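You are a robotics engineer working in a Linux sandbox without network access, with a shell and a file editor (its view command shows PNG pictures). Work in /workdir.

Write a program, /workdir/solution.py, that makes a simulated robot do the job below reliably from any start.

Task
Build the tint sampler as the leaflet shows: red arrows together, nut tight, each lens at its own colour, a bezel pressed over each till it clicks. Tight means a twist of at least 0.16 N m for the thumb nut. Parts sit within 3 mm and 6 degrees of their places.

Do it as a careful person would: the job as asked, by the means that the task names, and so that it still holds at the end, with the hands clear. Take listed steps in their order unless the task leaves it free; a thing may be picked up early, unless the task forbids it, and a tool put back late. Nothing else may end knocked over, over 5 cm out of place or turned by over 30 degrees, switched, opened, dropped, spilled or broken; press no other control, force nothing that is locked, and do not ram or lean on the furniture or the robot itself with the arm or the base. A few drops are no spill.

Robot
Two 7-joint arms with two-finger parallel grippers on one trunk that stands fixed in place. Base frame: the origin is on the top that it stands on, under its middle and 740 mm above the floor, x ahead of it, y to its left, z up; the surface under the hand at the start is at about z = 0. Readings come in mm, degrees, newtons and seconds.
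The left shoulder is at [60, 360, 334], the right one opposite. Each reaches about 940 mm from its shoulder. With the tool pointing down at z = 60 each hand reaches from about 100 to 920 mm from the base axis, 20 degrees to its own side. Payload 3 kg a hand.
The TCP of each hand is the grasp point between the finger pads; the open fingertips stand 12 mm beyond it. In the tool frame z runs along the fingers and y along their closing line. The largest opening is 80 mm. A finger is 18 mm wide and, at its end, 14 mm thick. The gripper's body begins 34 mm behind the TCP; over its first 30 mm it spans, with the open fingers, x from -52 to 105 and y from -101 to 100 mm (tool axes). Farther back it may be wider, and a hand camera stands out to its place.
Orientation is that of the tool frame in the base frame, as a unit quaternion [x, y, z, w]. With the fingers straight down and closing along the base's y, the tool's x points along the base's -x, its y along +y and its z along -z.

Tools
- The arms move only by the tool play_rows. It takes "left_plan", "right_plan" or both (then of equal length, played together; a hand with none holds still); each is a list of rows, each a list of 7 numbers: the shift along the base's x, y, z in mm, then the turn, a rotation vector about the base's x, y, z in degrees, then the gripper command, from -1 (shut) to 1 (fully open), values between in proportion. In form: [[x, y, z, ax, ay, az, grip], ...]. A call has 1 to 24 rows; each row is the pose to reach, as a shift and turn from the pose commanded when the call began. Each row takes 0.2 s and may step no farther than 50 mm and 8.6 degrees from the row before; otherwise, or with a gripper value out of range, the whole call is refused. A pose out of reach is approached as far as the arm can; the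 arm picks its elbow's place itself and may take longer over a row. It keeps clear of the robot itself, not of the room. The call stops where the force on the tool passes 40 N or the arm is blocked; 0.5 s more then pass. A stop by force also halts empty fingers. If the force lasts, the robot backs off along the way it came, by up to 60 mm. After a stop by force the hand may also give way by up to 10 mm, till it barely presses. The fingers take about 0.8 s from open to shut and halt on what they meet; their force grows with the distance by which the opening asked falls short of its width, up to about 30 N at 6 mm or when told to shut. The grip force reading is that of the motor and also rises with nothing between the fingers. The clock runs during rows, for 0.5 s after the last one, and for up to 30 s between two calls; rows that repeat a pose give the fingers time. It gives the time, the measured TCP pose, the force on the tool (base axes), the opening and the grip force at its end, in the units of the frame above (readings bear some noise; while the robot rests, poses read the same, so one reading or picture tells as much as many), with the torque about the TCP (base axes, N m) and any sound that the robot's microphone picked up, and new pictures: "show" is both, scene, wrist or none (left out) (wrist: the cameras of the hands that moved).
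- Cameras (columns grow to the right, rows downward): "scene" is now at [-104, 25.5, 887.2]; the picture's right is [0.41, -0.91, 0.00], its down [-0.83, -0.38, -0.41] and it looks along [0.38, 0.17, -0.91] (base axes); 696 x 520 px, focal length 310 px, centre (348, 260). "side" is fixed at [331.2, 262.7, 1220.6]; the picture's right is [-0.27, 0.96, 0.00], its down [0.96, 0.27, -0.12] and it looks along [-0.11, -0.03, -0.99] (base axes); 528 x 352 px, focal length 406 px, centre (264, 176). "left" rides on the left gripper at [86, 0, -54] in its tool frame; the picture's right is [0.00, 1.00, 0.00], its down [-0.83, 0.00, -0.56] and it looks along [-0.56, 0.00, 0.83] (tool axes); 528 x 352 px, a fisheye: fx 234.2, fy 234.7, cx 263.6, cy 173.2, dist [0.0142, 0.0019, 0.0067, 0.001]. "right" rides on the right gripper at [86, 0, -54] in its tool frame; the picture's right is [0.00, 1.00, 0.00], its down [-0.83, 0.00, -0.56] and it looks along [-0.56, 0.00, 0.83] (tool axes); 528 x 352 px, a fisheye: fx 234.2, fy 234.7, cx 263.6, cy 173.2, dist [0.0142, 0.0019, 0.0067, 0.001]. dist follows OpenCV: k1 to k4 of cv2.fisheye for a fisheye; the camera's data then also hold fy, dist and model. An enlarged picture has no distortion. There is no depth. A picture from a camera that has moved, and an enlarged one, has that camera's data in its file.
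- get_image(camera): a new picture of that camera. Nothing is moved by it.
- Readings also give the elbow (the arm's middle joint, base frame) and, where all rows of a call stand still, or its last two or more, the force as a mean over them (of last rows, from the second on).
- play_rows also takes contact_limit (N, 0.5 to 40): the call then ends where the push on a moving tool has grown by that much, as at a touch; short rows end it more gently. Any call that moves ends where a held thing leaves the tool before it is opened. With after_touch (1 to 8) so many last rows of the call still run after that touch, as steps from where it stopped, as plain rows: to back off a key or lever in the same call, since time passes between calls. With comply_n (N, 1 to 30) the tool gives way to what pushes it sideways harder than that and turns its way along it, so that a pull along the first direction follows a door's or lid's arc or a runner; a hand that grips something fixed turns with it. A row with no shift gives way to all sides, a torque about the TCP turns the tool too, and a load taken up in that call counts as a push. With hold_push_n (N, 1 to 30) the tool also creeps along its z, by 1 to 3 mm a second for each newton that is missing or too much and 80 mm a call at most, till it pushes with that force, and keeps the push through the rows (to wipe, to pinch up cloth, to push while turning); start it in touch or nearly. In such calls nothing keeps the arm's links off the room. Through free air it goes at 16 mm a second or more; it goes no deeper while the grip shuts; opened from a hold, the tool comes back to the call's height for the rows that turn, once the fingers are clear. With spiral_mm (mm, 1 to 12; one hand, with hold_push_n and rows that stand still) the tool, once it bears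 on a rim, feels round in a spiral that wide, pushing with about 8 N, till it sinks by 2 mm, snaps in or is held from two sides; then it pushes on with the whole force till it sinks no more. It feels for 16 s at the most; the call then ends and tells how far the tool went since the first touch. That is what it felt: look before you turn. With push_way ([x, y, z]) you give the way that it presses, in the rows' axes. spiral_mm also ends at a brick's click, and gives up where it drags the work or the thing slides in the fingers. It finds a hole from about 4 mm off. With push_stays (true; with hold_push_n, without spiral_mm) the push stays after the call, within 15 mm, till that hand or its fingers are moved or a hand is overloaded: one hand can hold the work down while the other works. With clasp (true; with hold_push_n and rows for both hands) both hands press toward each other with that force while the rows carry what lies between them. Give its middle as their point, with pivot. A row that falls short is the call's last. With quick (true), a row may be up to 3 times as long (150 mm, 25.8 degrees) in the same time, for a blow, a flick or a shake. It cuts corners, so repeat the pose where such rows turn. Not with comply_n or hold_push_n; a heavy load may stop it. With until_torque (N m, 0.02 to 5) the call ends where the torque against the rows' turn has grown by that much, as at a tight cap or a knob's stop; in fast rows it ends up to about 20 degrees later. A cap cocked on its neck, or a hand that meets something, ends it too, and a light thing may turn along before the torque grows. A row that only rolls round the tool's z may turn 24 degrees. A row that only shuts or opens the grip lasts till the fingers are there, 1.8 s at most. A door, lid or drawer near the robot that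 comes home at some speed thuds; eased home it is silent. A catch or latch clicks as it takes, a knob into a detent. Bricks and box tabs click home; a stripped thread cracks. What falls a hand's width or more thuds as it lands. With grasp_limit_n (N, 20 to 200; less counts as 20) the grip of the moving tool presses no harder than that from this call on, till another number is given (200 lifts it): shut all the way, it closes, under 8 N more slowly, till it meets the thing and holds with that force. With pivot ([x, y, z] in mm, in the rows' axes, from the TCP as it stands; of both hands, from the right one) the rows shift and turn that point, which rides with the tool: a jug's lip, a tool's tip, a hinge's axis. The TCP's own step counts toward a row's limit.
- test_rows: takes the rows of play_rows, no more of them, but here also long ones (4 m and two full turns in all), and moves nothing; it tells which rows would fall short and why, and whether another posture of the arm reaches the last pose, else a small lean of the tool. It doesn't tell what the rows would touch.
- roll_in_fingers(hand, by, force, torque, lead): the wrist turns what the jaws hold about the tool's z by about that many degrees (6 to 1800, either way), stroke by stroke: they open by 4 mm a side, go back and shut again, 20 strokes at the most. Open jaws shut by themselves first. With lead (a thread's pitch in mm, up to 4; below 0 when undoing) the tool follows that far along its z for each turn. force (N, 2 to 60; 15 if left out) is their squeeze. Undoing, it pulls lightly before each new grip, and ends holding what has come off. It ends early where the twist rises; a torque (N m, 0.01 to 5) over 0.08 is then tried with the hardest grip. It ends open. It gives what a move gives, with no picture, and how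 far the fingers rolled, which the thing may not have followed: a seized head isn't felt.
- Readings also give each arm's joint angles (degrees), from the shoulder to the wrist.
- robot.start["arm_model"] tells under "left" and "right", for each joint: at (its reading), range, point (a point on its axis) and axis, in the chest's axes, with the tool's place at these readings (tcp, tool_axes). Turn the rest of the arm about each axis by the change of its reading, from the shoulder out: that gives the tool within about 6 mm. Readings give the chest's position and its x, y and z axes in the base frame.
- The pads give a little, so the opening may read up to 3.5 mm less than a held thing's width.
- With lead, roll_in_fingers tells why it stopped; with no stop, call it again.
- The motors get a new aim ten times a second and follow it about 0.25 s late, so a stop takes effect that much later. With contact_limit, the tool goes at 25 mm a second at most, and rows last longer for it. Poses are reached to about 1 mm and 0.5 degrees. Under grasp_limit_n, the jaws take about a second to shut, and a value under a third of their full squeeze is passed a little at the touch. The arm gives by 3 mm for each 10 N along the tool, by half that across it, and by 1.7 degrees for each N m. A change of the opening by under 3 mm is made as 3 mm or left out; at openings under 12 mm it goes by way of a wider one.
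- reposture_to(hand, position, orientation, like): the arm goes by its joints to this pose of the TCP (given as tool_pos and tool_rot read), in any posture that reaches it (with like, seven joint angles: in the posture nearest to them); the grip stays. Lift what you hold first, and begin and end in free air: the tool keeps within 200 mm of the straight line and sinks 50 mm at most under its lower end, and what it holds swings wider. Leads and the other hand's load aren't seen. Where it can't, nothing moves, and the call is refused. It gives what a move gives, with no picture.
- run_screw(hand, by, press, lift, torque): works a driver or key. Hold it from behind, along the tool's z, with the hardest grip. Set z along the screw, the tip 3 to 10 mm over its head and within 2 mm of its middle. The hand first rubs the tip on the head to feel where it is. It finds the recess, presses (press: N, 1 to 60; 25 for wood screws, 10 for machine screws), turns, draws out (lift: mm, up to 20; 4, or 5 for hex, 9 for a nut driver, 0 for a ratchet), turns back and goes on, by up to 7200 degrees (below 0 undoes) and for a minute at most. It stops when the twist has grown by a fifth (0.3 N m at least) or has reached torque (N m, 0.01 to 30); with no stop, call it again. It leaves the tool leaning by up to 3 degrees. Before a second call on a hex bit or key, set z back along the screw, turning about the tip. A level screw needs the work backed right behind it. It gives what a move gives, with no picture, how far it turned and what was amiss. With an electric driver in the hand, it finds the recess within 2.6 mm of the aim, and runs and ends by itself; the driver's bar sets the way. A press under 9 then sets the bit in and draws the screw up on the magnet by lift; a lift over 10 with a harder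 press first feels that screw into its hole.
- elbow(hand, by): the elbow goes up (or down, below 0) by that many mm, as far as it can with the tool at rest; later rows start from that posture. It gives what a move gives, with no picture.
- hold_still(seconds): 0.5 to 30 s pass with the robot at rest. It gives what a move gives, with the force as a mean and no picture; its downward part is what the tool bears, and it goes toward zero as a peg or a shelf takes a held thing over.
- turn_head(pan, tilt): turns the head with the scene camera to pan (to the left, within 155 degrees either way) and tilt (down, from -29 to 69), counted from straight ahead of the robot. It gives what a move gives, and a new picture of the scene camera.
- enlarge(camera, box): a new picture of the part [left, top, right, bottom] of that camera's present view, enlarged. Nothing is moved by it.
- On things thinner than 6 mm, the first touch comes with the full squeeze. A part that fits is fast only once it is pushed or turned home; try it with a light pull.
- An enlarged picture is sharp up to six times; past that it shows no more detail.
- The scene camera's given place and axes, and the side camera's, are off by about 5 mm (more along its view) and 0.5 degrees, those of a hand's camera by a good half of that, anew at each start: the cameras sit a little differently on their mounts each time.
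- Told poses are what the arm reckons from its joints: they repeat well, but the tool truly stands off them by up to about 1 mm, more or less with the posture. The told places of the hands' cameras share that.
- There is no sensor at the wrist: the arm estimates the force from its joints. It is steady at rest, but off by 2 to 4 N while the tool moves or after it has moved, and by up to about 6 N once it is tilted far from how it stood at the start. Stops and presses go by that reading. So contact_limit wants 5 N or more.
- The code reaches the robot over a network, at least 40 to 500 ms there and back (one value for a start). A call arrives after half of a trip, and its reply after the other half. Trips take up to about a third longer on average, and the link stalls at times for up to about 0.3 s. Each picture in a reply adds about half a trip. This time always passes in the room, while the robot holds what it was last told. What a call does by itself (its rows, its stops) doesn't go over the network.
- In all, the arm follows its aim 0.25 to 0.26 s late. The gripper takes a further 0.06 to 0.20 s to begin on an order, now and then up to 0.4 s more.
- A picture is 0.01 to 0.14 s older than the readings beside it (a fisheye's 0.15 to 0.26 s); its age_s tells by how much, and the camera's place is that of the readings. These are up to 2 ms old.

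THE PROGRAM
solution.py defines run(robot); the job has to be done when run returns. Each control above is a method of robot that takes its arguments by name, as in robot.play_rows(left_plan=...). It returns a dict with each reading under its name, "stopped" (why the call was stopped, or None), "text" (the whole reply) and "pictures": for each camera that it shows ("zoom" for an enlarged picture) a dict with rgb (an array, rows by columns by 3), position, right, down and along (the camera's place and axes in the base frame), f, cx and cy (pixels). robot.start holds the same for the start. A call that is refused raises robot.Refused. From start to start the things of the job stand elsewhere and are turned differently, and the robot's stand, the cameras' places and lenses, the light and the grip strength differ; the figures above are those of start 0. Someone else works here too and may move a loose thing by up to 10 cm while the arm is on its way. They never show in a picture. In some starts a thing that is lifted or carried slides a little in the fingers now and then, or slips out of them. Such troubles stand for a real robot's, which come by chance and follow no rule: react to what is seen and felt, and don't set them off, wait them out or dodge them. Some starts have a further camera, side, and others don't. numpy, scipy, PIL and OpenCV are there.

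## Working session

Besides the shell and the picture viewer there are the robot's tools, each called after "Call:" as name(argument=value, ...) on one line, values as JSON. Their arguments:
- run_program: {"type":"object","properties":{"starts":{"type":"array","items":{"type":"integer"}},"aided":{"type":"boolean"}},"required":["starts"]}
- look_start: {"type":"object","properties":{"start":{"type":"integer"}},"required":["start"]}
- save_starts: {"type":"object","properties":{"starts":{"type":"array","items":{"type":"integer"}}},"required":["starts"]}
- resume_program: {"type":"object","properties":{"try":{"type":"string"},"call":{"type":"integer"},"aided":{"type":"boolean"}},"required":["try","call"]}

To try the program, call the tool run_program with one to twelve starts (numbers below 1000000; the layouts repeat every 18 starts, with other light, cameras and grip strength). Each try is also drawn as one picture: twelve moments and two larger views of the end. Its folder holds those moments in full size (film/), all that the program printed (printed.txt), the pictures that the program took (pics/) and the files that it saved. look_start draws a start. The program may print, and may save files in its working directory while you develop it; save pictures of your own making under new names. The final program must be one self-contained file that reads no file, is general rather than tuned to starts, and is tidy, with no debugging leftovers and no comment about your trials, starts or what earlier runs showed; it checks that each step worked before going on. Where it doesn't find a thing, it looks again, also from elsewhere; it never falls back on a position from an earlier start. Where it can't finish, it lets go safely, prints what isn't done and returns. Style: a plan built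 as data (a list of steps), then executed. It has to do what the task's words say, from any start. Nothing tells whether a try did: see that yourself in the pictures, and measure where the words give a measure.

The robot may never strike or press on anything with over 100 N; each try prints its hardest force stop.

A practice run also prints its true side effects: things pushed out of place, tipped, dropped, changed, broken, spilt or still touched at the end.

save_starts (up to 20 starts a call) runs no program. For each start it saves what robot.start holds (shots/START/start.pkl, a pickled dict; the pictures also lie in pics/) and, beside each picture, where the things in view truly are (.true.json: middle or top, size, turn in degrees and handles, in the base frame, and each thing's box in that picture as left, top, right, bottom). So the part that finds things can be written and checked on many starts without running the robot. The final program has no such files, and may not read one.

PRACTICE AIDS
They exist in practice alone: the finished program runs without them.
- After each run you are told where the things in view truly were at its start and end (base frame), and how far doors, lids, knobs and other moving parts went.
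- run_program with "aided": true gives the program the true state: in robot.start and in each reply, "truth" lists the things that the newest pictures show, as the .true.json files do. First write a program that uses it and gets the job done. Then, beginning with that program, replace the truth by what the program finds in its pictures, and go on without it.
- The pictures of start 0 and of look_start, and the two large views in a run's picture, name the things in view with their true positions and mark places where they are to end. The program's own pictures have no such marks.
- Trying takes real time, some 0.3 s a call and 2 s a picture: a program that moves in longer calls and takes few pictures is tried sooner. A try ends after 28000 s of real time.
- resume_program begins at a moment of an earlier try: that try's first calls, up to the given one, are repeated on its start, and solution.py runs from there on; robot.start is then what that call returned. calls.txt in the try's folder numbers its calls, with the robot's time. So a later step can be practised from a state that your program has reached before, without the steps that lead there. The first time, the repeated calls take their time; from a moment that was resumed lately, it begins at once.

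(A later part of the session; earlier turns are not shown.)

View /workdir/v/m0.png

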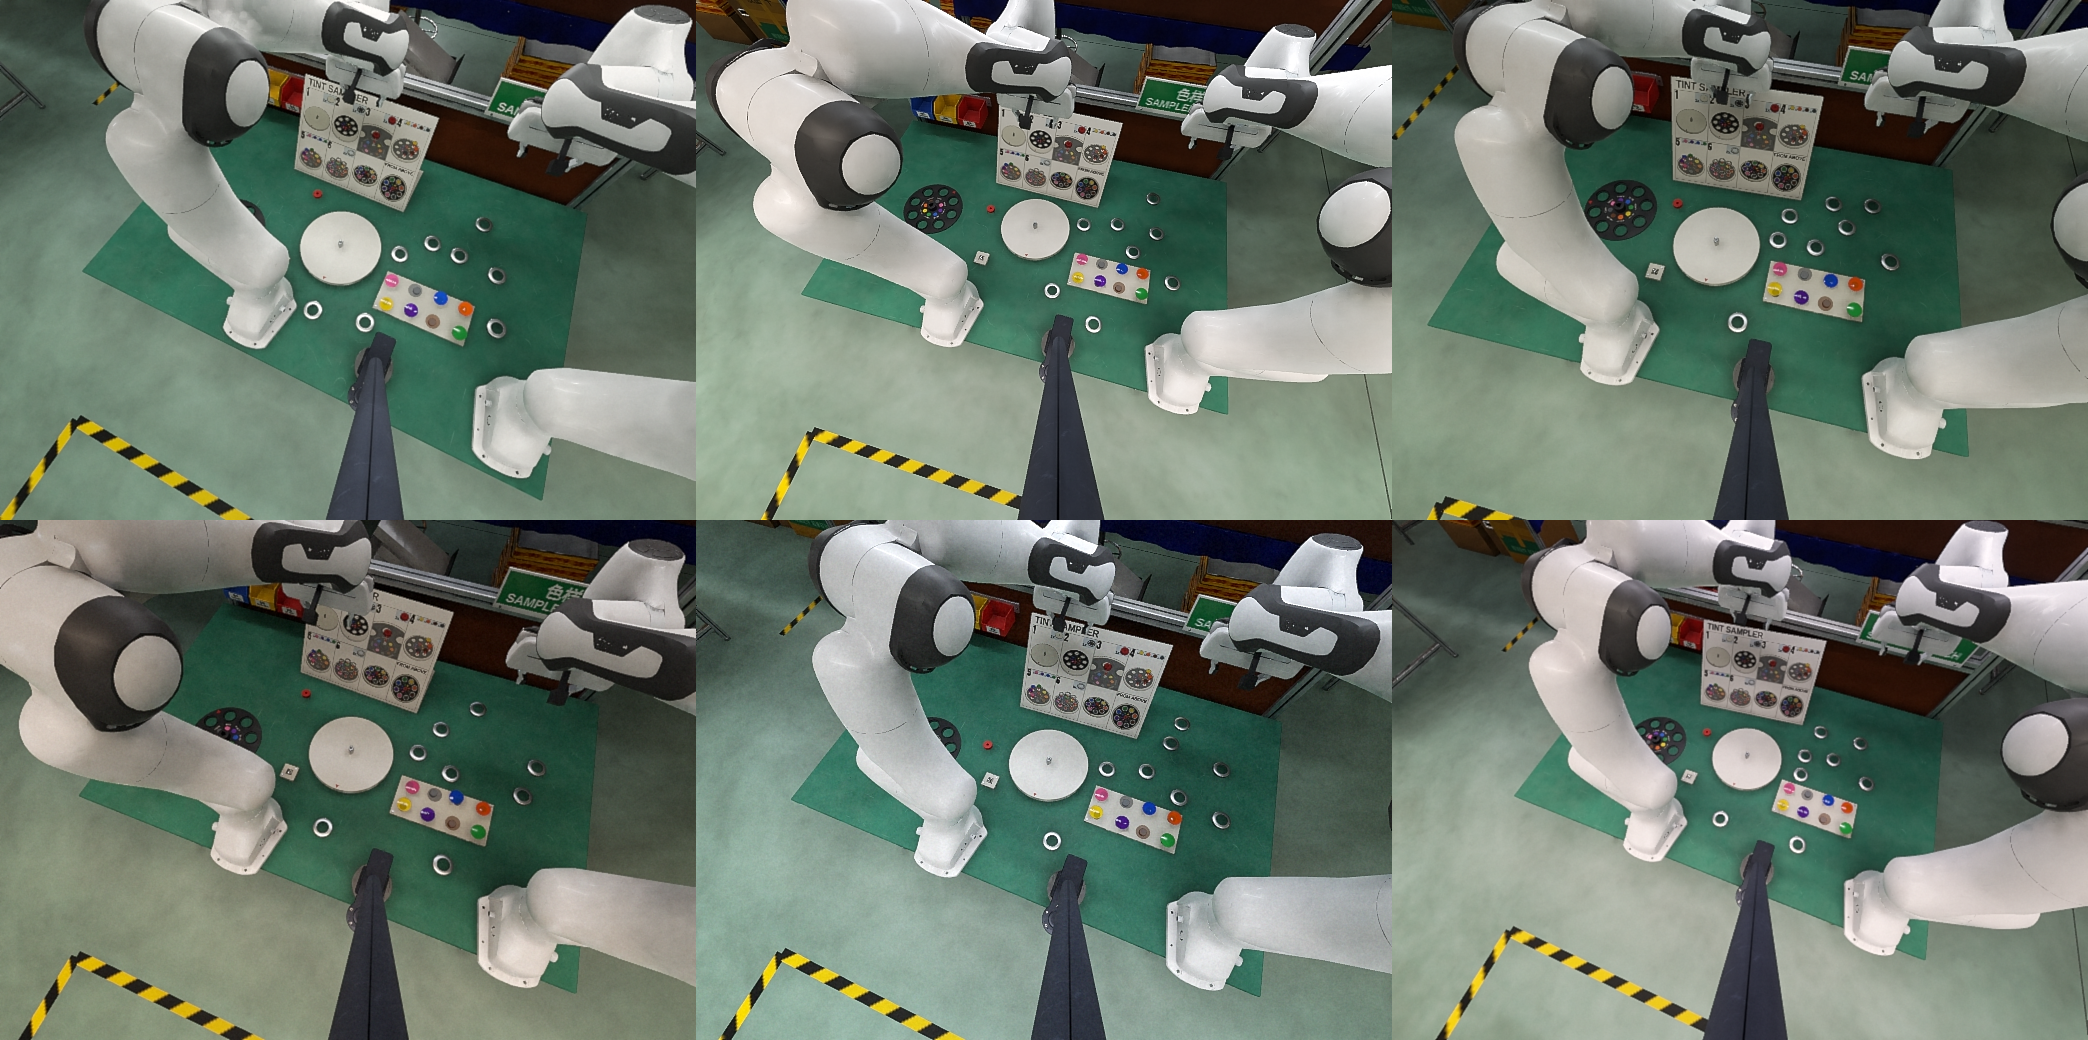

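View /workdir/v/m1.png

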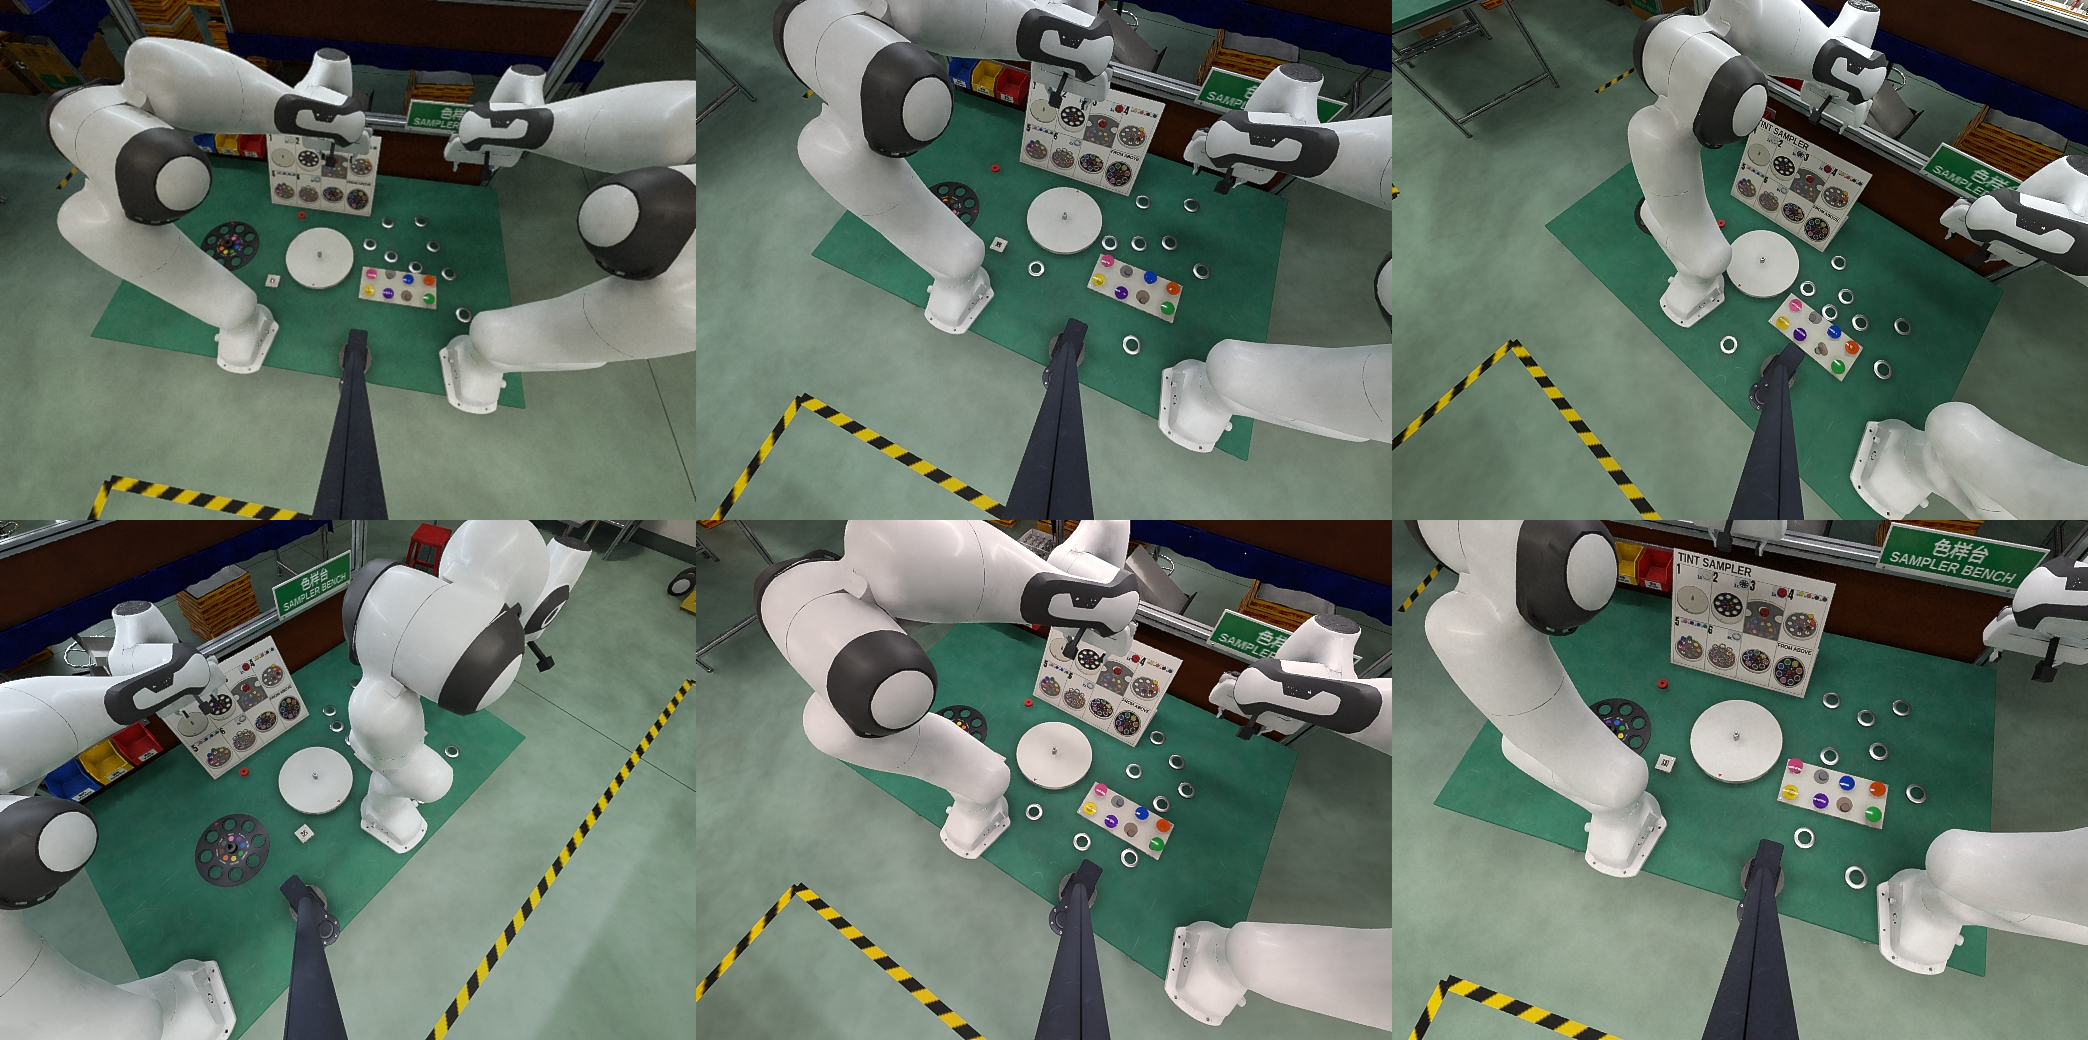

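View /workdir/v/m2.png

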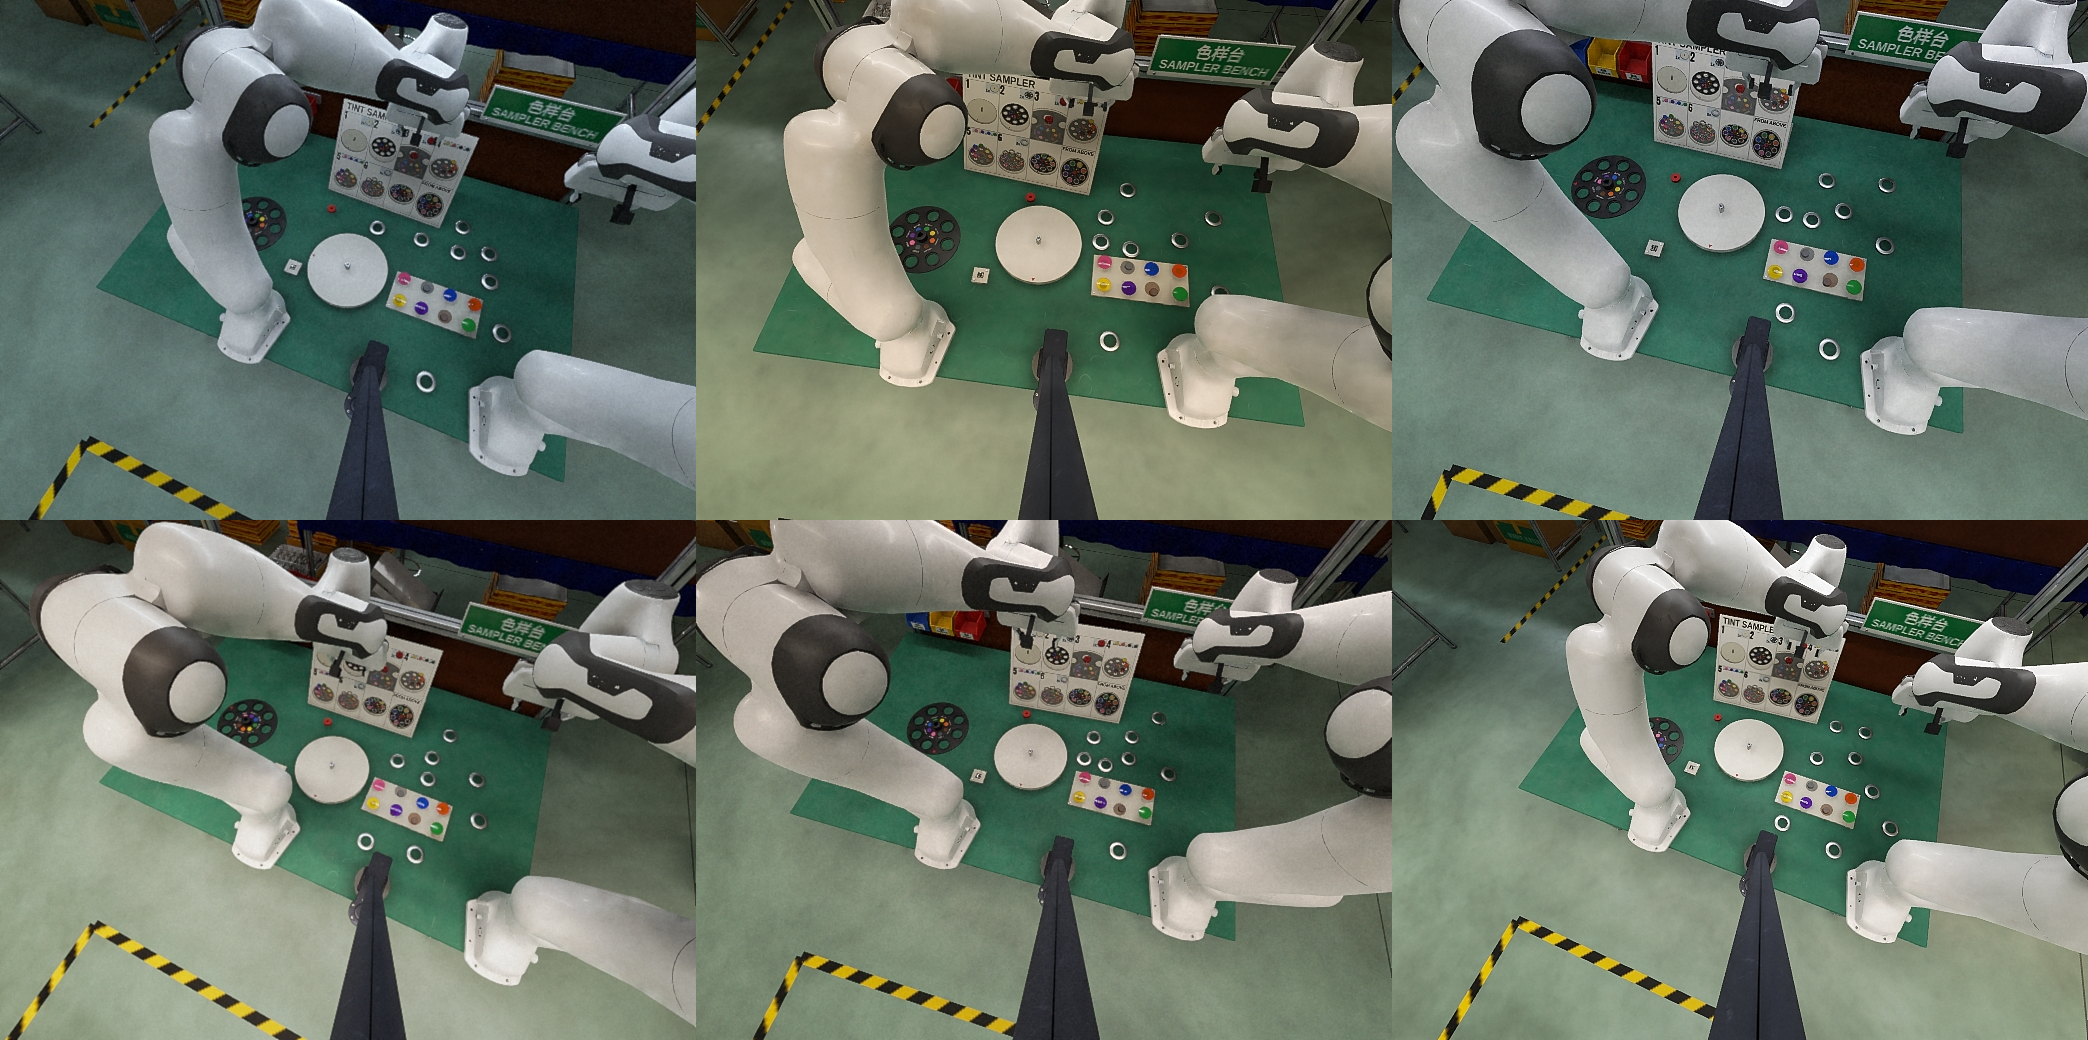

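```bash
cd /workdir; cat > xl.py <<'EOF'
import numpy as np, pickle, os, time
from scipy.spatial.transform import Rotation as Rot
DOWN = np.array([[-1,0,0],[0,1,0],[0,0,-1.]])
def Rz(d): return Rot.from_euler('z',d,degrees=True).as_matrix()
def Ry(d): return Rot.from_euler('y',d,degrees=True).as_matrix()
def Rx(d): return Rot.from_euler('x',d,degrees=True).as_matrix()
CAM=np.array([86,0,-54.]); ALONG=np.array([-0.5605,0,0.8281])
class X:
    def __init__(s,robot):
        s.r=robot; s.last=robot.start; s.grip={'left':1.,'right':1.}; s.n=0
    def pose(s,h):
        return np.array(s.last[h+'_tool_pos']), Rot.from_quat(s.last[h+'_tool_rot']).as_matrix()
    def call(s,name,**k):
        r=getattr(s.r,name)(**k)
        if 'left_tool_pos' in r: s.last=r
        return r
    def move(s,h,p=None,R=None,grip=None,step=45,**k):
        p0,R0=s.pose(h)
        p=p0 if p is None else np.array(p,float); R=R0 if R is None else R
        if grip is not None: s.grip[h]=grip
        rv=Rot.from_matrix(R@R0.T).as_rotvec(degrees=True)
        n=int(max(1,np.ceil(np.linalg.norm(p-p0)/step),np.ceil(np.linalg.norm(rv)/8)))
        done=0
        while done<n:
            m=min(24,n-done)
            rows=[[*((p-p0)*(i+1)/n),*(rv*(i+1)/n),s.grip[h]] for i in range(m)]
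            r=s.call('play_rows',**{h+'_plan':[[float(a) for a in x] for x in rows]},**k)
            done+=m
            if r['stopped']: print('STOP',r['stopped']); break
        q,Q=s.pose(h)
        print(h,'at',q,'err',np.round(q-p,1),np.round(Rot.from_matrix(Q@R.T).as_rotvec(degrees=True),1),'F',r[h+'_wrist_force'],'w',r[h+'_width'],'t',r['time_s'],r[h+'_joint angles'])
        return r
    def aim(s,h,target,dist,yaw,pitch=0):
        R=Rz(yaw)@Ry(pitch)@DOWN
        p=np.array(target,float)-R@ALONG*dist-R@CAM
        return p,R
    def save(s,name,pic):
        d=dict(pic); d['reading']={k:v for k,v in s.last.items() if k not in('pictures','arm_model')}
        pickle.dump(d,open(name+'.pkl','wb'))
        from PIL import Image
        Image.fromarray(pic['rgb']).save(name+'.png')
    def snap(s,cam,name):
        r=s.call('get_image',camera=cam); p=r['pictures'][cam]; s.save(name,p); return p
    def zoom(s,cam,box,name):
        r=s.call('enlarge',camera=cam,box=[int(b) for b in box]); p=r['pictures']['zoom']; s.save(name,p); return p
    def zoom_at(s,h,P,k,name):
        p,R=s.pose(h)
        c=R.T@(np.array(P)-p)-CAM
        v=np.array([c[1],c@np.array([-0.8281,0,-0.5605]),c@ALONG])
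        th=np.arctan2(np.hypot(*v[:2]),v[2]); u=v[:2]/max(1e-9,np.hypot(*v[:2]))*th*(1+.0142*th**2)*234.4+[263.6,173.2]
        return s.zoom(h,[u[0]-264/k,u[1]-176/k,u[0]+264/k,u[1]+176/k],name)
def things(r,name): 
    t=r['truth']
    t=t['things'] if isinstance(t,dict) else t
    return [x for x in t if x['name']==name]
EOF
cat > solution.py <<'EOF'
import sys, os
sys.path.insert(0,'/workdir')
from xl import *
def run(robot):
    print(os.getcwd(), os.listdir('.'), dir(robot))
    print(str(robot.start.get('truth'))[:600])
    x=X(robot)
    r=x.call('enlarge',camera='scene',box=[270,60,450,210]); print({k:v for k,v in r.items() if k!='pictures'}); print({k:(v if k!='rgb' else v.shape) for k,v in r['pictures']['zoom'].items()})
    x.save('leaf_scene',r['pictures']['zoom'])
    r=x.move('left',[480,150,260],Ry(-25)@DOWN); print(r['text'])
    x.snap('left','leaf')
    for i,b in enumerate([[100,20,280,140],[250,20,430,140],[100,120,280,240],[250,120,430,240]]):
        p=x.zoom('left',b,f'leaf{i}'); print({k:(v if k!='rgb' else v.shape) for k,v in p.items()})
    W=[403,507,10]
    x.move('left',*x.aim('left',W,260,0,30)); x.snap('left','wheel_a'); x.zoom_at('left',W,1.5,'wheel_b'); x.zoom_at('left',W,3.5,'wheel_c')
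    x.move('left',*x.aim('left',W,220,0,-10)); x.zoom_at('left',W,1.3,'wheel_d'); x.zoom_at('left',W,4,'wheel_e')
    N=[455,336,8]
    x.move('left',*x.aim('left',N,180,0,0)); x.zoom_at('left',N,6,'nut_a')
    F=[340,180,35]
    x.move('left',*x.aim('left',F,240,0,0)); x.snap('left','foot_a'); x.zoom_at('left',F,6,'foot_b'); x.zoom_at('left',F,1.3,'foot_c')
    T=[265,-120,20]
    x.move('right',*x.aim('right',T,240,0,0)); x.snap('right','tray_a'); x.zoom_at('right',[300,-85,23],5,'tray_b')
    B=[399,-107,5]
    x.move('right',*x.aim('right',B,170,0,0)); x.snap('right','bez_a'); x.zoom_at('right',B,4,'bez_b')
EOF
```

```text
(no output)
```

Call:
run_program(starts=[2], aided=true)

```text
start 2: the program ran to its end; ended at 27 s after 26 calls; force stops 0; side effects: none; picture: runs/002_start2/film.png
truly, at the start (base frame, mm): sampler foot middle [340.0, 180.0, 29.0], turned -90.0 degrees; lens wheel middle [403.0, 507.0, 12.0], turned 179.0 degrees; tinted lens disc middle [300.0, -85.0, 23.0], turned -90.0 degrees; tinted lens disc middle [227.0, -151.0, 23.0], turned -88.0 degrees; tinted lens disc middle [301.0, -226.0, 23.0], turned -88.0 degrees; tinted lens disc middle [238.0, -11.0, 23.0], turned -113.0 degrees; tinted lens disc middle [227.0, -228.0, 23.0], turned -94.0 degrees; tinted lens disc middle [296.0, -158.0, 23.0], turned -81.0 degrees; tinted lens disc middle [230.0, -85.0, 23.0], turned -99.0 degrees; tinted lens disc middle [300.0, -15.0, 23.0], turned -90.0 degrees; thumb nut middle [455.0, 336.0, 8.0], turned -85.0 degrees; bezel ring middle [399.0, 6.0, 5.0], turned -5.0 degrees; bezel ring middle [129.0, 68.0, 5.0], turned -114.0 degrees; bezel ring middle [401.0, -324.0, 5.0], turned 94.0 degrees; bezel ring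 middle [399.0, -107.0, 5.0], turned 165.0 degrees; bezel ring middle [490.0, -15.0, 5.0], turned 155.0 degrees
truly, at the end (base frame, mm): sampler foot middle [340.0, 180.0, 29.0], turned -90.0 degrees; lens wheel middle [403.0, 507.0, 12.0], turned 179.0 degrees; tinted lens disc middle [300.0, -85.0, 23.0], turned -90.0 degrees; tinted lens disc middle [227.0, -151.0, 23.0], turned -88.0 degrees; tinted lens disc middle [301.0, -226.0, 23.0], turned -88.0 degrees; tinted lens disc middle [238.0, -11.0, 23.0], turned -113.0 degrees; tinted lens disc middle [227.0, -228.0, 23.0], turned -94.0 degrees; tinted lens disc middle [296.0, -158.0, 23.0], turned -81.0 degrees; tinted lens disc middle [230.0, -85.0, 23.0], turned -99.0 degrees; tinted lens disc middle [300.0, -15.0, 23.0], turned -90.0 degrees; thumb nut middle [455.0, 336.0, 8.0], turned -85.0 degrees; bezel ring middle [399.0, 6.0, 5.0], turned -5.0 degrees; bezel ring middle [129.0, 68.0, 5.0], turned -114.0 degrees; bezel ring middle [401.0, -324.0, 5.0], turned 94.0 degrees; bezel ring middle [399.0, -107.0, 5.0], turned 165.0 degrees; bezel ring middle [490.0, -15.0, 5.0], turned 155.0 degrees
ft_width: 80.0
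left_grip_force: 0.0
left_joint angles: [12.6, -14.7, 14.4, 153.4, -22.5, 20.0, 47.0]
left_elbow: [53.1, 341.1, 659.9]
right_tool_pos: [583.1, -217.5, 325.5]
right_tool_rot: [0.0, 1.0, 0.0, -0.001]
right_wrist_force: [0.3, -0.2, 1.3]
right_wrist_torque: [0.06, -0.04, -0.01]
right_width: 80.0
right_grip_force: 0.0
right_joint angles: [10.6, -0.5, 4.6, 120.1, 0.0, 60.4, 15.2]
right_elbow: [136.9, -339.0, 651.2]
left joints allow a turn about the tool's z of: [270.0, -130.0]
chest position: [0.1, 0.1, 333.9]
chest axes: [[1.0, 0.0, 0.0], [0.0, 1.0, 0.0], [0.0, 0.0, 1.0]]
head pan, tilt: [12.6, 64.7]
{'position': array([381.4, 149.3, 273.4]), 'right': array([-2.e-04,  1.e+00,  3.e-03]), 'down': array([ 0.516 , -0.0024,  0.8566]), 'along': array([ 0.8566,  0.0017, -0.516 ]), 'f': 490.0, 'cx': 487.9, 'cy': 526.9, 'age_s': 0.174, 'rgb': (528, 528, 3)}
{'position': array([381.4, 149.3, 273.4]), 'right': array([-2.e-04,  1.e+00,  3.e-03]), 'down': array([ 0.516 , -0.0024,  0.8566]), 'along': array([ 0.8566,  0.0017, -0.516 ]), 'f': 484.9, 'cx': 32.6, 'cy': 525.9, 'age_s': 0.183, 'rgb': (528, 528, 3)}
{'position': array([381.4, 149.3, 273.4]), 'right': array([-2.e-04,  1.e+00,  3.e-03]), 'down': array([ 0.516 , -0.0024,  0.8566]), 'along': array([ 0.8566,  0.0017, -0.516 ]), 'f': 568.3, 'cx': 487.0, 'cy': 242.6, 'age_s': 0.205, 'rgb': (528, 528, 3)}
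{'position': array([381.4, 149.3, 273.4]), 'right': array([-2.e-04,  1.e+00,  3.e-03]), 'down': array([ 0.516 , -0.0024,  0.8566]), 'along': array([ 0.8566,  0.0017, -0.516 ]), 'f': 563.1, 'cx': 33.4, 'cy': 242.7, 'age_s': 0.192, 'rgb': (528, 528, 3)}
left at [430.8 507.2 179.4] err [-1.1  0.2 -0.2] [-0.7 -0.2  0.2] F [0.3, 1.3, -0.2] w 80.0 t 8.3 [3.7, 5.2, -21.8, 135.0, -7.1, 68.9, -14.3]
left at [345.  506.6 129.8] err [ 1.  -0.4  0. ] [ 0.7 -0.1  0.3] F [0.3, 0.8, -1.9] w 80.0 t 12.1 [15.4, -19.7, -60.4, 172.7, -48.3, 14.1, 2.2]
left at [438.9 337.7 102.8] err [-1.2  1.7 -0.3] [-0.1 -0.1 -0.1] F [0.7, 1.8, -0.4] w 80.0 t 15.9 [57.5, 2.7, -52.5, 159.9, 7.2, 18.5, -1.9]
left at [291.4 180.1 180. ] err [-0.1  0.1  0.3] [0.1 0.1 0.1] F [2.1, -0.1, -0.2] w 80.0 t 18.5 [56.5, -32.0, -24.6, 173.4, -20.9, 38.1, 52.1]
right at [ 216.5 -120.8  164.7] err [ 0.  -0.8 -0. ] [-0.1 -0.1  0. ] F [0.9, -0.9, 1.1] w 80.0 t 23.2 [23.6, -35.3, 45.1, 173.7, 39.4, 39.9, 30.7]
right at [ 390.1 -106.6   91.5] err [ 0.4  0.4 -0.3] [-0.1  0.3  0. ] F [-2.3, -0.4, -0.3] w 80.0 t 26.1 [-6.7, 11.1, 40.1, 152.2, -20.4, 20.7, 52.1]
```

```bash
cd /workdir; ls runs runs/002_start2 runs/002_start2/*/ | head -80; head -c 3500 runs/002_start2/printed.txt; cat runs/002_start2/calls.txt | cut -c1-200 | head
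```

```text
runs:
002_start2

runs/002_start2:
bez_a.pkl
bez_a.png
bez_b.pkl
bez_b.png
calls.txt
film
film.png
foot_a.pkl
foot_a.png
foot_b.pkl
foot_b.png
foot_c.pkl
foot_c.png
leaf.pkl
leaf.png
leaf0.pkl
leaf0.png
leaf1.pkl
leaf1.png
leaf2.pkl
leaf2.png
leaf3.pkl
leaf3.png
leaf_scene.pkl
leaf_scene.png
nut_a.pkl
nut_a.png
pics
printed.txt
solution.py
tray_a.pkl
tray_a.png
tray_b.pkl
tray_b.png
wheel_a.pkl
wheel_a.png
wheel_b.pkl
wheel_b.png
wheel_c.pkl
wheel_c.png
wheel_d.pkl
wheel_d.png
wheel_e.pkl
wheel_e.png

runs/002_start2/film/:
00_0s.png
01_0s.png
02_5s.png
03_5s.png
04_12s.png
05_12s.png
06_18s.png
07_18s.png
08_23s.png
09_23s.png
10_27s.png
11_27s.png

runs/002_start2/pics/:
000_left.json
000_left.png
000_right.json
000_right.png
000_scene.json
000_scene.png
000_side.json
000_side.png
001_zoom.json
001_zoom.png
003_left.json
003_left.png
004_zoom.json
004_zoom.png
005_zoom.json
005_zoom.png
/workdir/runs/002_start2 ['.link', 'solution.py', 'printed.txt', 'pics'] ['Refused', '__class__', '__delattr__', '__dict__', '__dir__', '__doc__', '__eq__', '__firstlineno__', '__format__', '__ge__', '__getattr__', '__getattribute__', '__getstate__', '__gt__', '__hash__', '__init__', '__init_subclass__', '__le__', '__lt__', '__module__', '__ne__', '__new__', '__reduce__', '__reduce_ex__', '__repr__', '__setattr__', '__sizeof__', '__static_attributes__', '__str__', '__subclasshook__', '__weakref__', '_answer', '_n', 'start']
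[{'name': 'sampler foot', 'centre': [340.0, 180.0, 29.0], 'size': [252.0, 252.0, 57.0], 'yaw': -90.0, 'tilt': 0, 'foot_top_z': [0.0, 57.0]}, {'name': 'lens wheel', 'centre': [403.0, 507.0, 12.0], 'size': [226.0, 226.0, 24.0], 'yaw': 179.0, 'tilt': 0, 'foot_top_z': [0.0, 24.0]}, {'name': 'tinted lens disc', 'centre': [300.0, -85.0, 23.0], 'size': [40.0, 40.0, 6.0], 'yaw': -90.0, 'tilt': 0, 'foot_top_z': [20.0, 26.0]}, {'name': 'tinted lens disc', 'centre': [227.0, -151.0, 23.0], 'size': [40.0, 40.0, 6.0], 'yaw': -88.0, 'tilt': 0, 'foot_top_z': [20.0, 26.0]}, {'name': 'tinted lens disc', 'centre
{'stopped': None, 'text': '3.47 times; it has an f, cx and cy of its own', '3.47 times; it has an f, cx and cy of its own': '', 'truth': [{'name': 'sampler foot', 'centre': [340.0, 180.0, 29.0], 'size': [252.0, 252.0, 57.0], 'yaw': -90.0, 'tilt': 0, 'foot_top_z': [0.0, 57.0]}, {'name': 'lens wheel', 'centre': [403.0, 507.0, 12.0], 'size': [226.0, 226.0, 24.0], 'yaw': 179.0, 'tilt': 0, 'foot_top_z': [0.0, 24.0]}, {'name': 'tinted lens disc', 'centre': [300.0, -85.0, 23.0], 'size': [40.0, 40.0, 6.0], 'yaw': -90.0, 'tilt': 0, 'foot_top_z': [20.0, 26.0]}, {'name': 'tinted lens disc', 'centre': [227.0, -151.0, 23.0], 'size': [40.0, 40.0, 6.0], 'yaw': -88.0, 'tilt': 0, 'foot_top_z': [20.0, 26.0]}, {'name': 'tinted lens disc', 'centre': [301.0, -226.0, 23.0], 'size': [40.0, 40.0, 6.0], 'yaw': -88.0, 'tilt': 0, 'foot_top_z': [20.0, 26.0]}, {'name': 'tinted lens disc', 'centre': [238.0, -11.0, 23.0], 'size': [40.0, 40.0, 6.0], 'yaw': -113.0, 'tilt': 0, 'foot_top_z': [20.0, 26.0]}, {'name': 'tinted lens disc', 'centre': [227.0, -228.0, 23.0], 'size': [40.0, 40.0, 6.0], 'yaw': -94.0, 'tilt': 0, 'foot_top_z': [20.0, 26.0]}, {'name': 'tinted lens disc', 'centre': [296.0, -158.0, 23.0], 'size':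 [40.0, 40.0, 6.0], 'yaw': -81.0, 'tilt': 0, 'foot_top_z': [20.0, 26.0]}, {'name': 'tinted lens disc', 'centre': [230.0, -85.0, 23.0], 'size': [40.0, 40.0, 6.0], 'yaw': -99.0, 'tilt': 0, 'foot_top_z': [20.0, 26.0]}, {'name': 'tinted lens disc', 'centre': [300.0, -15.0, 23.0], 'size': [40.0, 40.0, 6.0], 'yaw': -90.0, 'tilt': 0, 'foot_top_z': [20.0, 26.0]}, {'name': 'thumb nut', 'centre': [455.0, 336.0, 8.0], 'size': [30.0, 30.0, 15.0], 'yaw': -85.0, 'tilt': 0, 'foot_top_z': [0.0, 15.0]}, {'name': 'bezel ring', 'centre': [399.0, 6.0, 5.0], 'size': [53.0, 53.0, 9.0], 'yaw': -5.0, 'tilt': 0, 'foot_top_z': [0.0, 9.0]}, {'name': 'bezel ring', 'centre': [129.0, 68.0, 5.0], 'size': [53.0, 53.0, 9.0], 'yaw': -114.0, 'tilt': 0, 'foot_top_z': [0.0, 9.0]}, {'name': 'bezel ring', 'centre': [401.0, -324.0, 5.0], 'size': [53.0, 53.0, 9.0], 'yaw': 94.0, 'tilt': 0, 'foot_top_z': [0.0, 9.0]}, {'name': 'bezel ring', 'centre': [399.0, -107.0, 5.0], 'size': [53.0, 53.0, 9.0], 'yaw': 165.0, 'tilt': 0, 'foot_top_z': [0.0, 9.0]}, {'name': 'bezel ring', 'centre': [490.0, -15.0, 5.0], 'size': [53.0, 53.0, 9.0], 'yaw': 155.0, 'tilt': 0, 'foot_top_z': [0.0, 9.0]}]}
{'position': a1 0.2 s enlarge
2 3.0 s play_rows
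3 3.3 s get_image
4 3.8 s enlarge
5 4.3 s enlarge
6 4.9 s enlarge
7 5.4 s enlarge
8 8.3 s play_rows
9 8.5 s get_image
10 9.0 s enlarge
```

```bash
cd /workdir; cat > mont.py <<'EOF'
import sys,cv2,numpy as np
def mont(files,out,cols=2,size=None,label=True):
    ims=[cv2.imread(f) if isinstance(f,str) else f for f in files]
    if size: ims=[cv2.resize(i,None,fx=size/max(i.shape[:2]),fy=size/max(i.shape[:2]),interpolation=cv2.INTER_AREA if size<max(i.shape[:2]) else cv2.INTER_CUBIC) for i in ims]
    h=max(i.shape[0] for i in ims); w=max(i.shape[1] for i in ims)
    rows=(len(ims)+cols-1)//cols
    M=np.zeros((rows*h,cols*w,3),np.uint8)
    for k,i in enumerate(ims):
        y,x=k//cols*h,k%cols*w
        M[y:y+i.shape[0],x:x+i.shape[1]]=i
        if label and isinstance(files[k],str): cv2.putText(M,files[k].split('/')[-1][:-4],(x+3,y+12),0,0.42,(0,255,255),1)
    cv2.imwrite(out,M)
if __name__=='__main__':
    mont(sys.argv[4:],sys.argv[1],int(sys.argv[2]),int(sys.argv[3]) or None)
EOF
cd runs/002_start2; python3 -c "
import cv2,sys
sys.path.insert(0,'/workdir')
from mont import mont
mont([cv2.imread(f'leaf{i}.png')[::-1,::-1].copy() for i in (3,2,1,0)],'/workdir/v/a.png',2)
"; python3 ../../mont.py ../../v/b.png 3 0 wheel_b.png wheel_c.png wheel_e.png nut_a.png foot_b.png foot_c.png tray_a.png tray_b.png bez_b.png
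```

```text
(no output)
```

View /workdir/v/a.png

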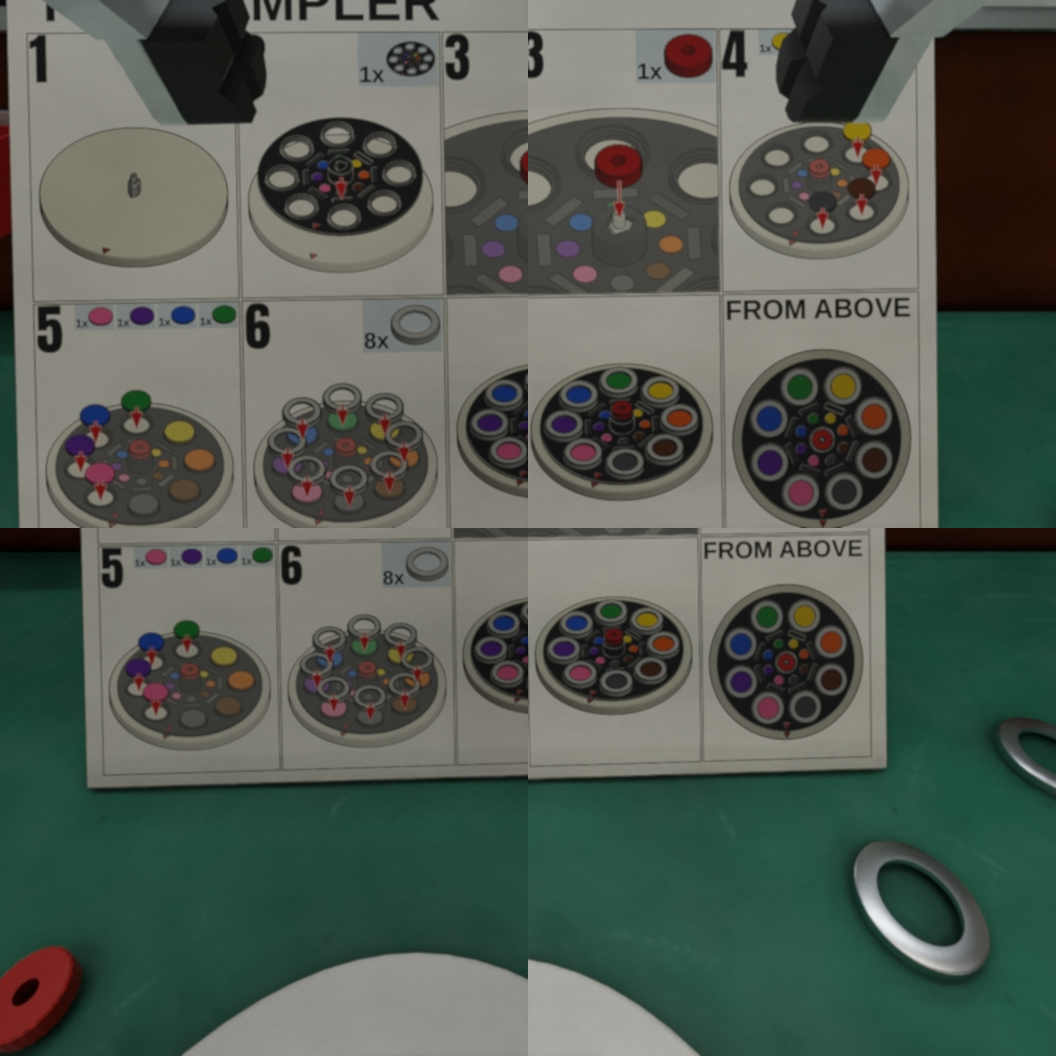

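View /workdir/v/b.png

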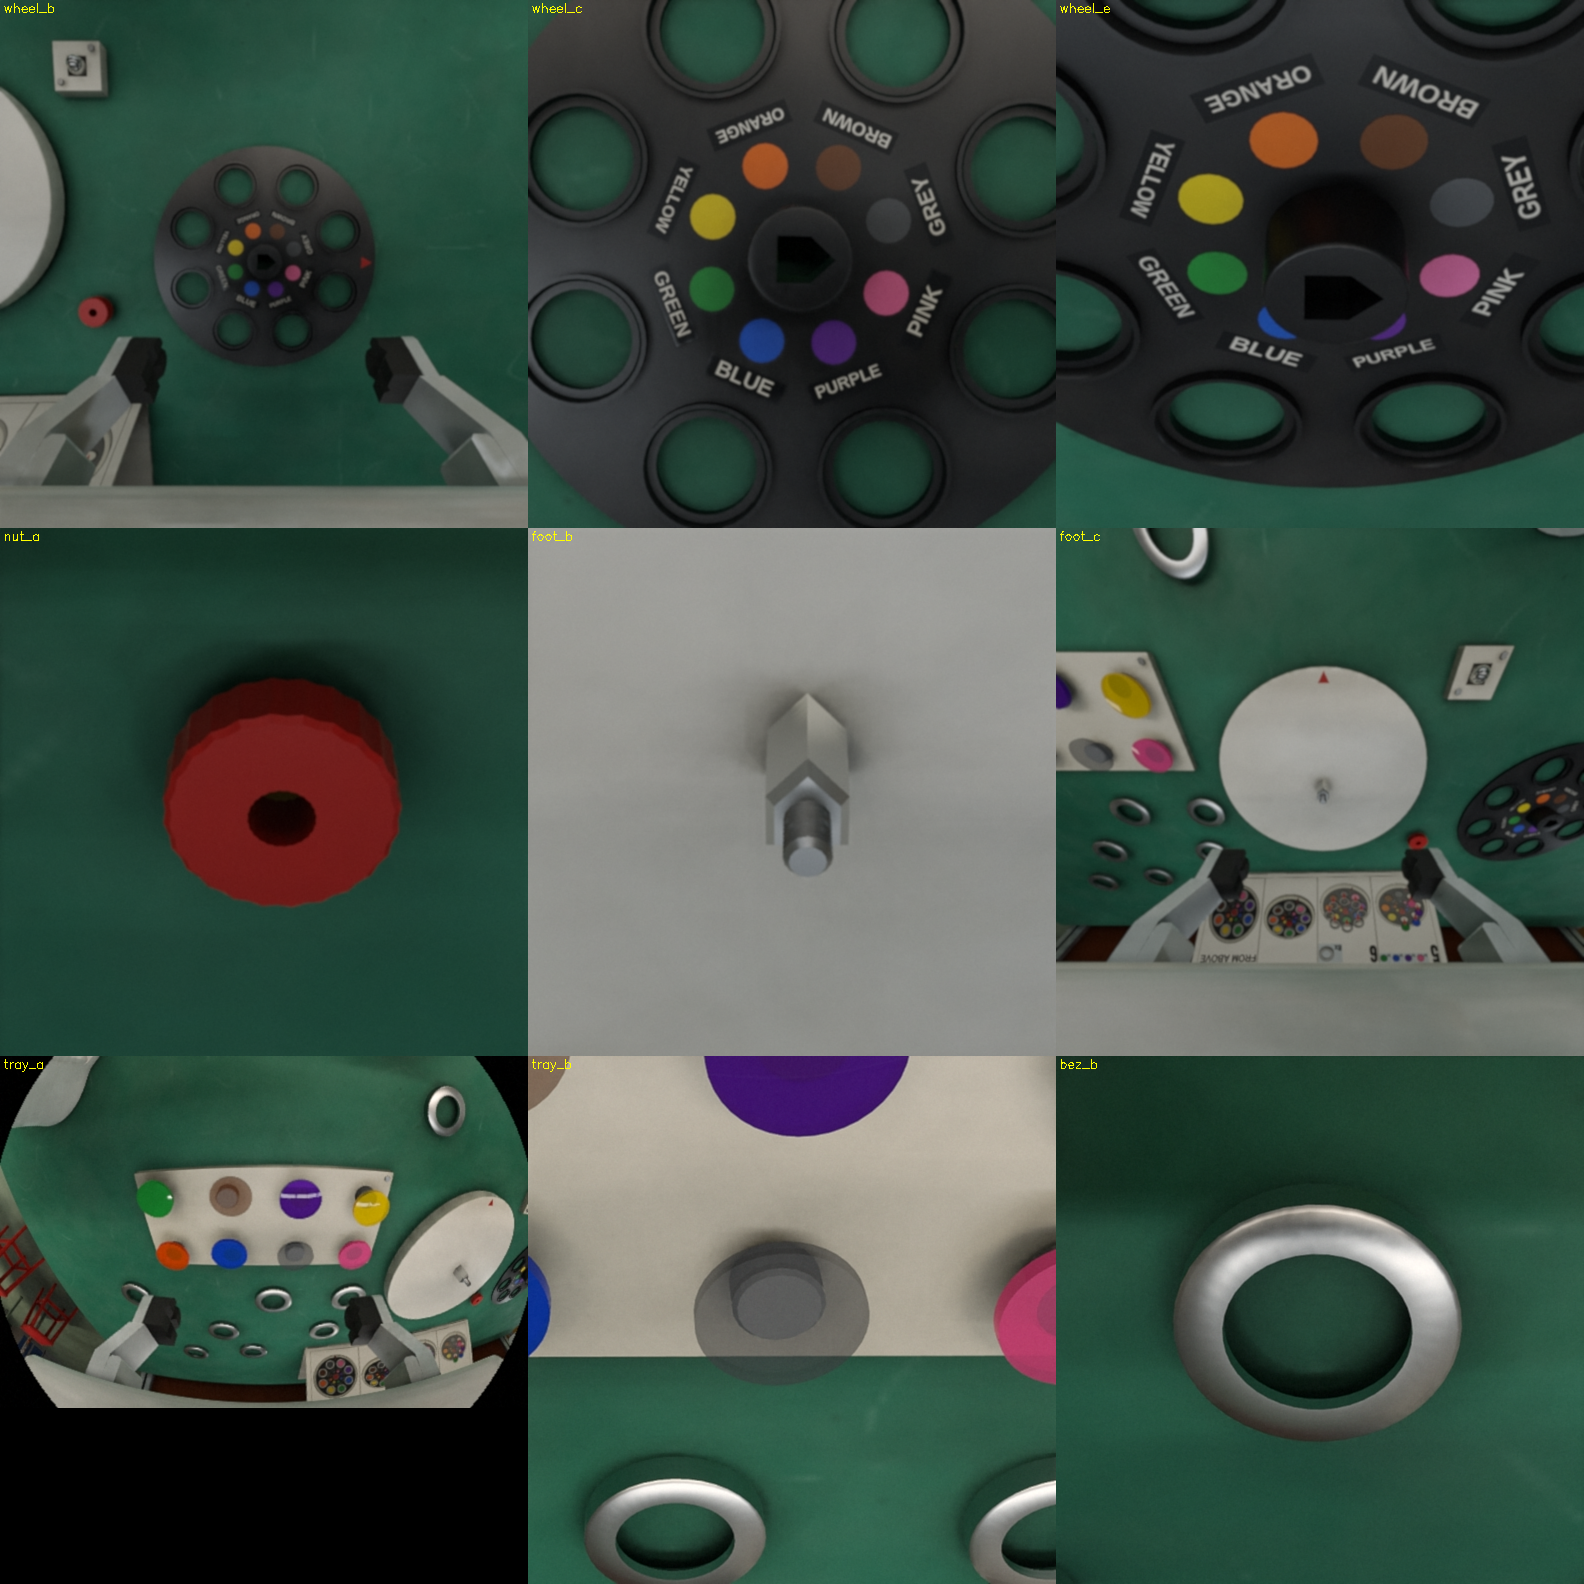

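```bash
cd /workdir; cat > solution.py <<'EOF'
import sys, os
sys.path.insert(0,'/workdir')
from xl import *
def run(robot):
    x=X(robot)
    if robot.start['right_tool_pos'][1]<-700:
        p0,R0=x.pose('right')
        for P in [(174,-458,35),(184,-541,35),(245,-465,35),(213,-300,35),(-1,-491,14),(290,-270,50)]:
            for yaw in (-180,-135,-90,-45,0,45,90,135):
                R=Rz(yaw)@DOWN
                rv=Rot.from_matrix(R@R0.T).as_rotvec(degrees=True)
                rows=[[*(np.array(P)+[0,0,80]-p0),*rv,1],[*(np.array(P)-p0),*rv,1]]
                r=robot.test_rows(right_plan=[[float(a) for a in q] for q in rows])
                print(P,yaw,r['text'][:330].replace('\n',' | '))
        print({k:v for k,v in r.items() if k!='truth'}); print(robot.start['text'])
        return
    W=np.array([403,507,10]); F=np.array([340,180,35]); N=[455,336,8]
    x.move('left',[420,300,220],Rz(60)@DOWN)
    def view(h,C,yaw,pitch):
        R=Rz(yaw)@Ry(pitch)@DOWN
        return x.move(h,np.array(C)-R@CAM,R)
    view('left',[330,320,150],90,-20)
    view('left',[330,320,70],90,-20); x.snap('left','w0')
    x.zoom_at('left',W,3,'w1'); x.zoom_at('left',W+[-32,-77,0],6,'w2'); x.zoom_at('left',N,6,'n1')
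    view('left',[403,507,200],60,20); x.zoom_at('left',W,1.6,'w3')
    x.zoom_at('left',W+[-32,-77,0],6,'w4');x.zoom_at('left',W+[32,77,0],6,'w5'); x.zoom_at('left',W,6,'w6')
    x.move('left',[400,560,260],DOWN)
    x.move('right',[340,0,220],Rz(90)@DOWN)
    view('right',[340,20,170],90,0)
    view('right',[340,20,75],90,-20); x.snap('right','f0'); x.zoom_at('right',F,6,'f1'); x.zoom_at('right',[250,100,8],5,'f2')
    view('right',[340,20,170],90,0)
    view('right',[330,160,190],90,20); x.zoom_at('right',F,6,'f3'); x.zoom_at('right',[225,180,15],6,'f4')
    view('right',[330,-230,170],60,0)
    view('right',[370,-200,60],60,-20); x.snap('right','b0'); x.zoom_at('right',[399,-107,5],5,'b1'); x.zoom_at('right',[300,-85,20],5,'l1')
    view('right',[370,-200,170],60,0)
    x.move('right',grip=-1); x.move('right'); x.snap('right','g0'); x.zoom('right',[200,210,330,330],'g1')
    x.move('right',grip=0.1); x.move('right'); x.zoom('right',[180,180,350,350],'g2')
EOF
```

```text
(no output)
```

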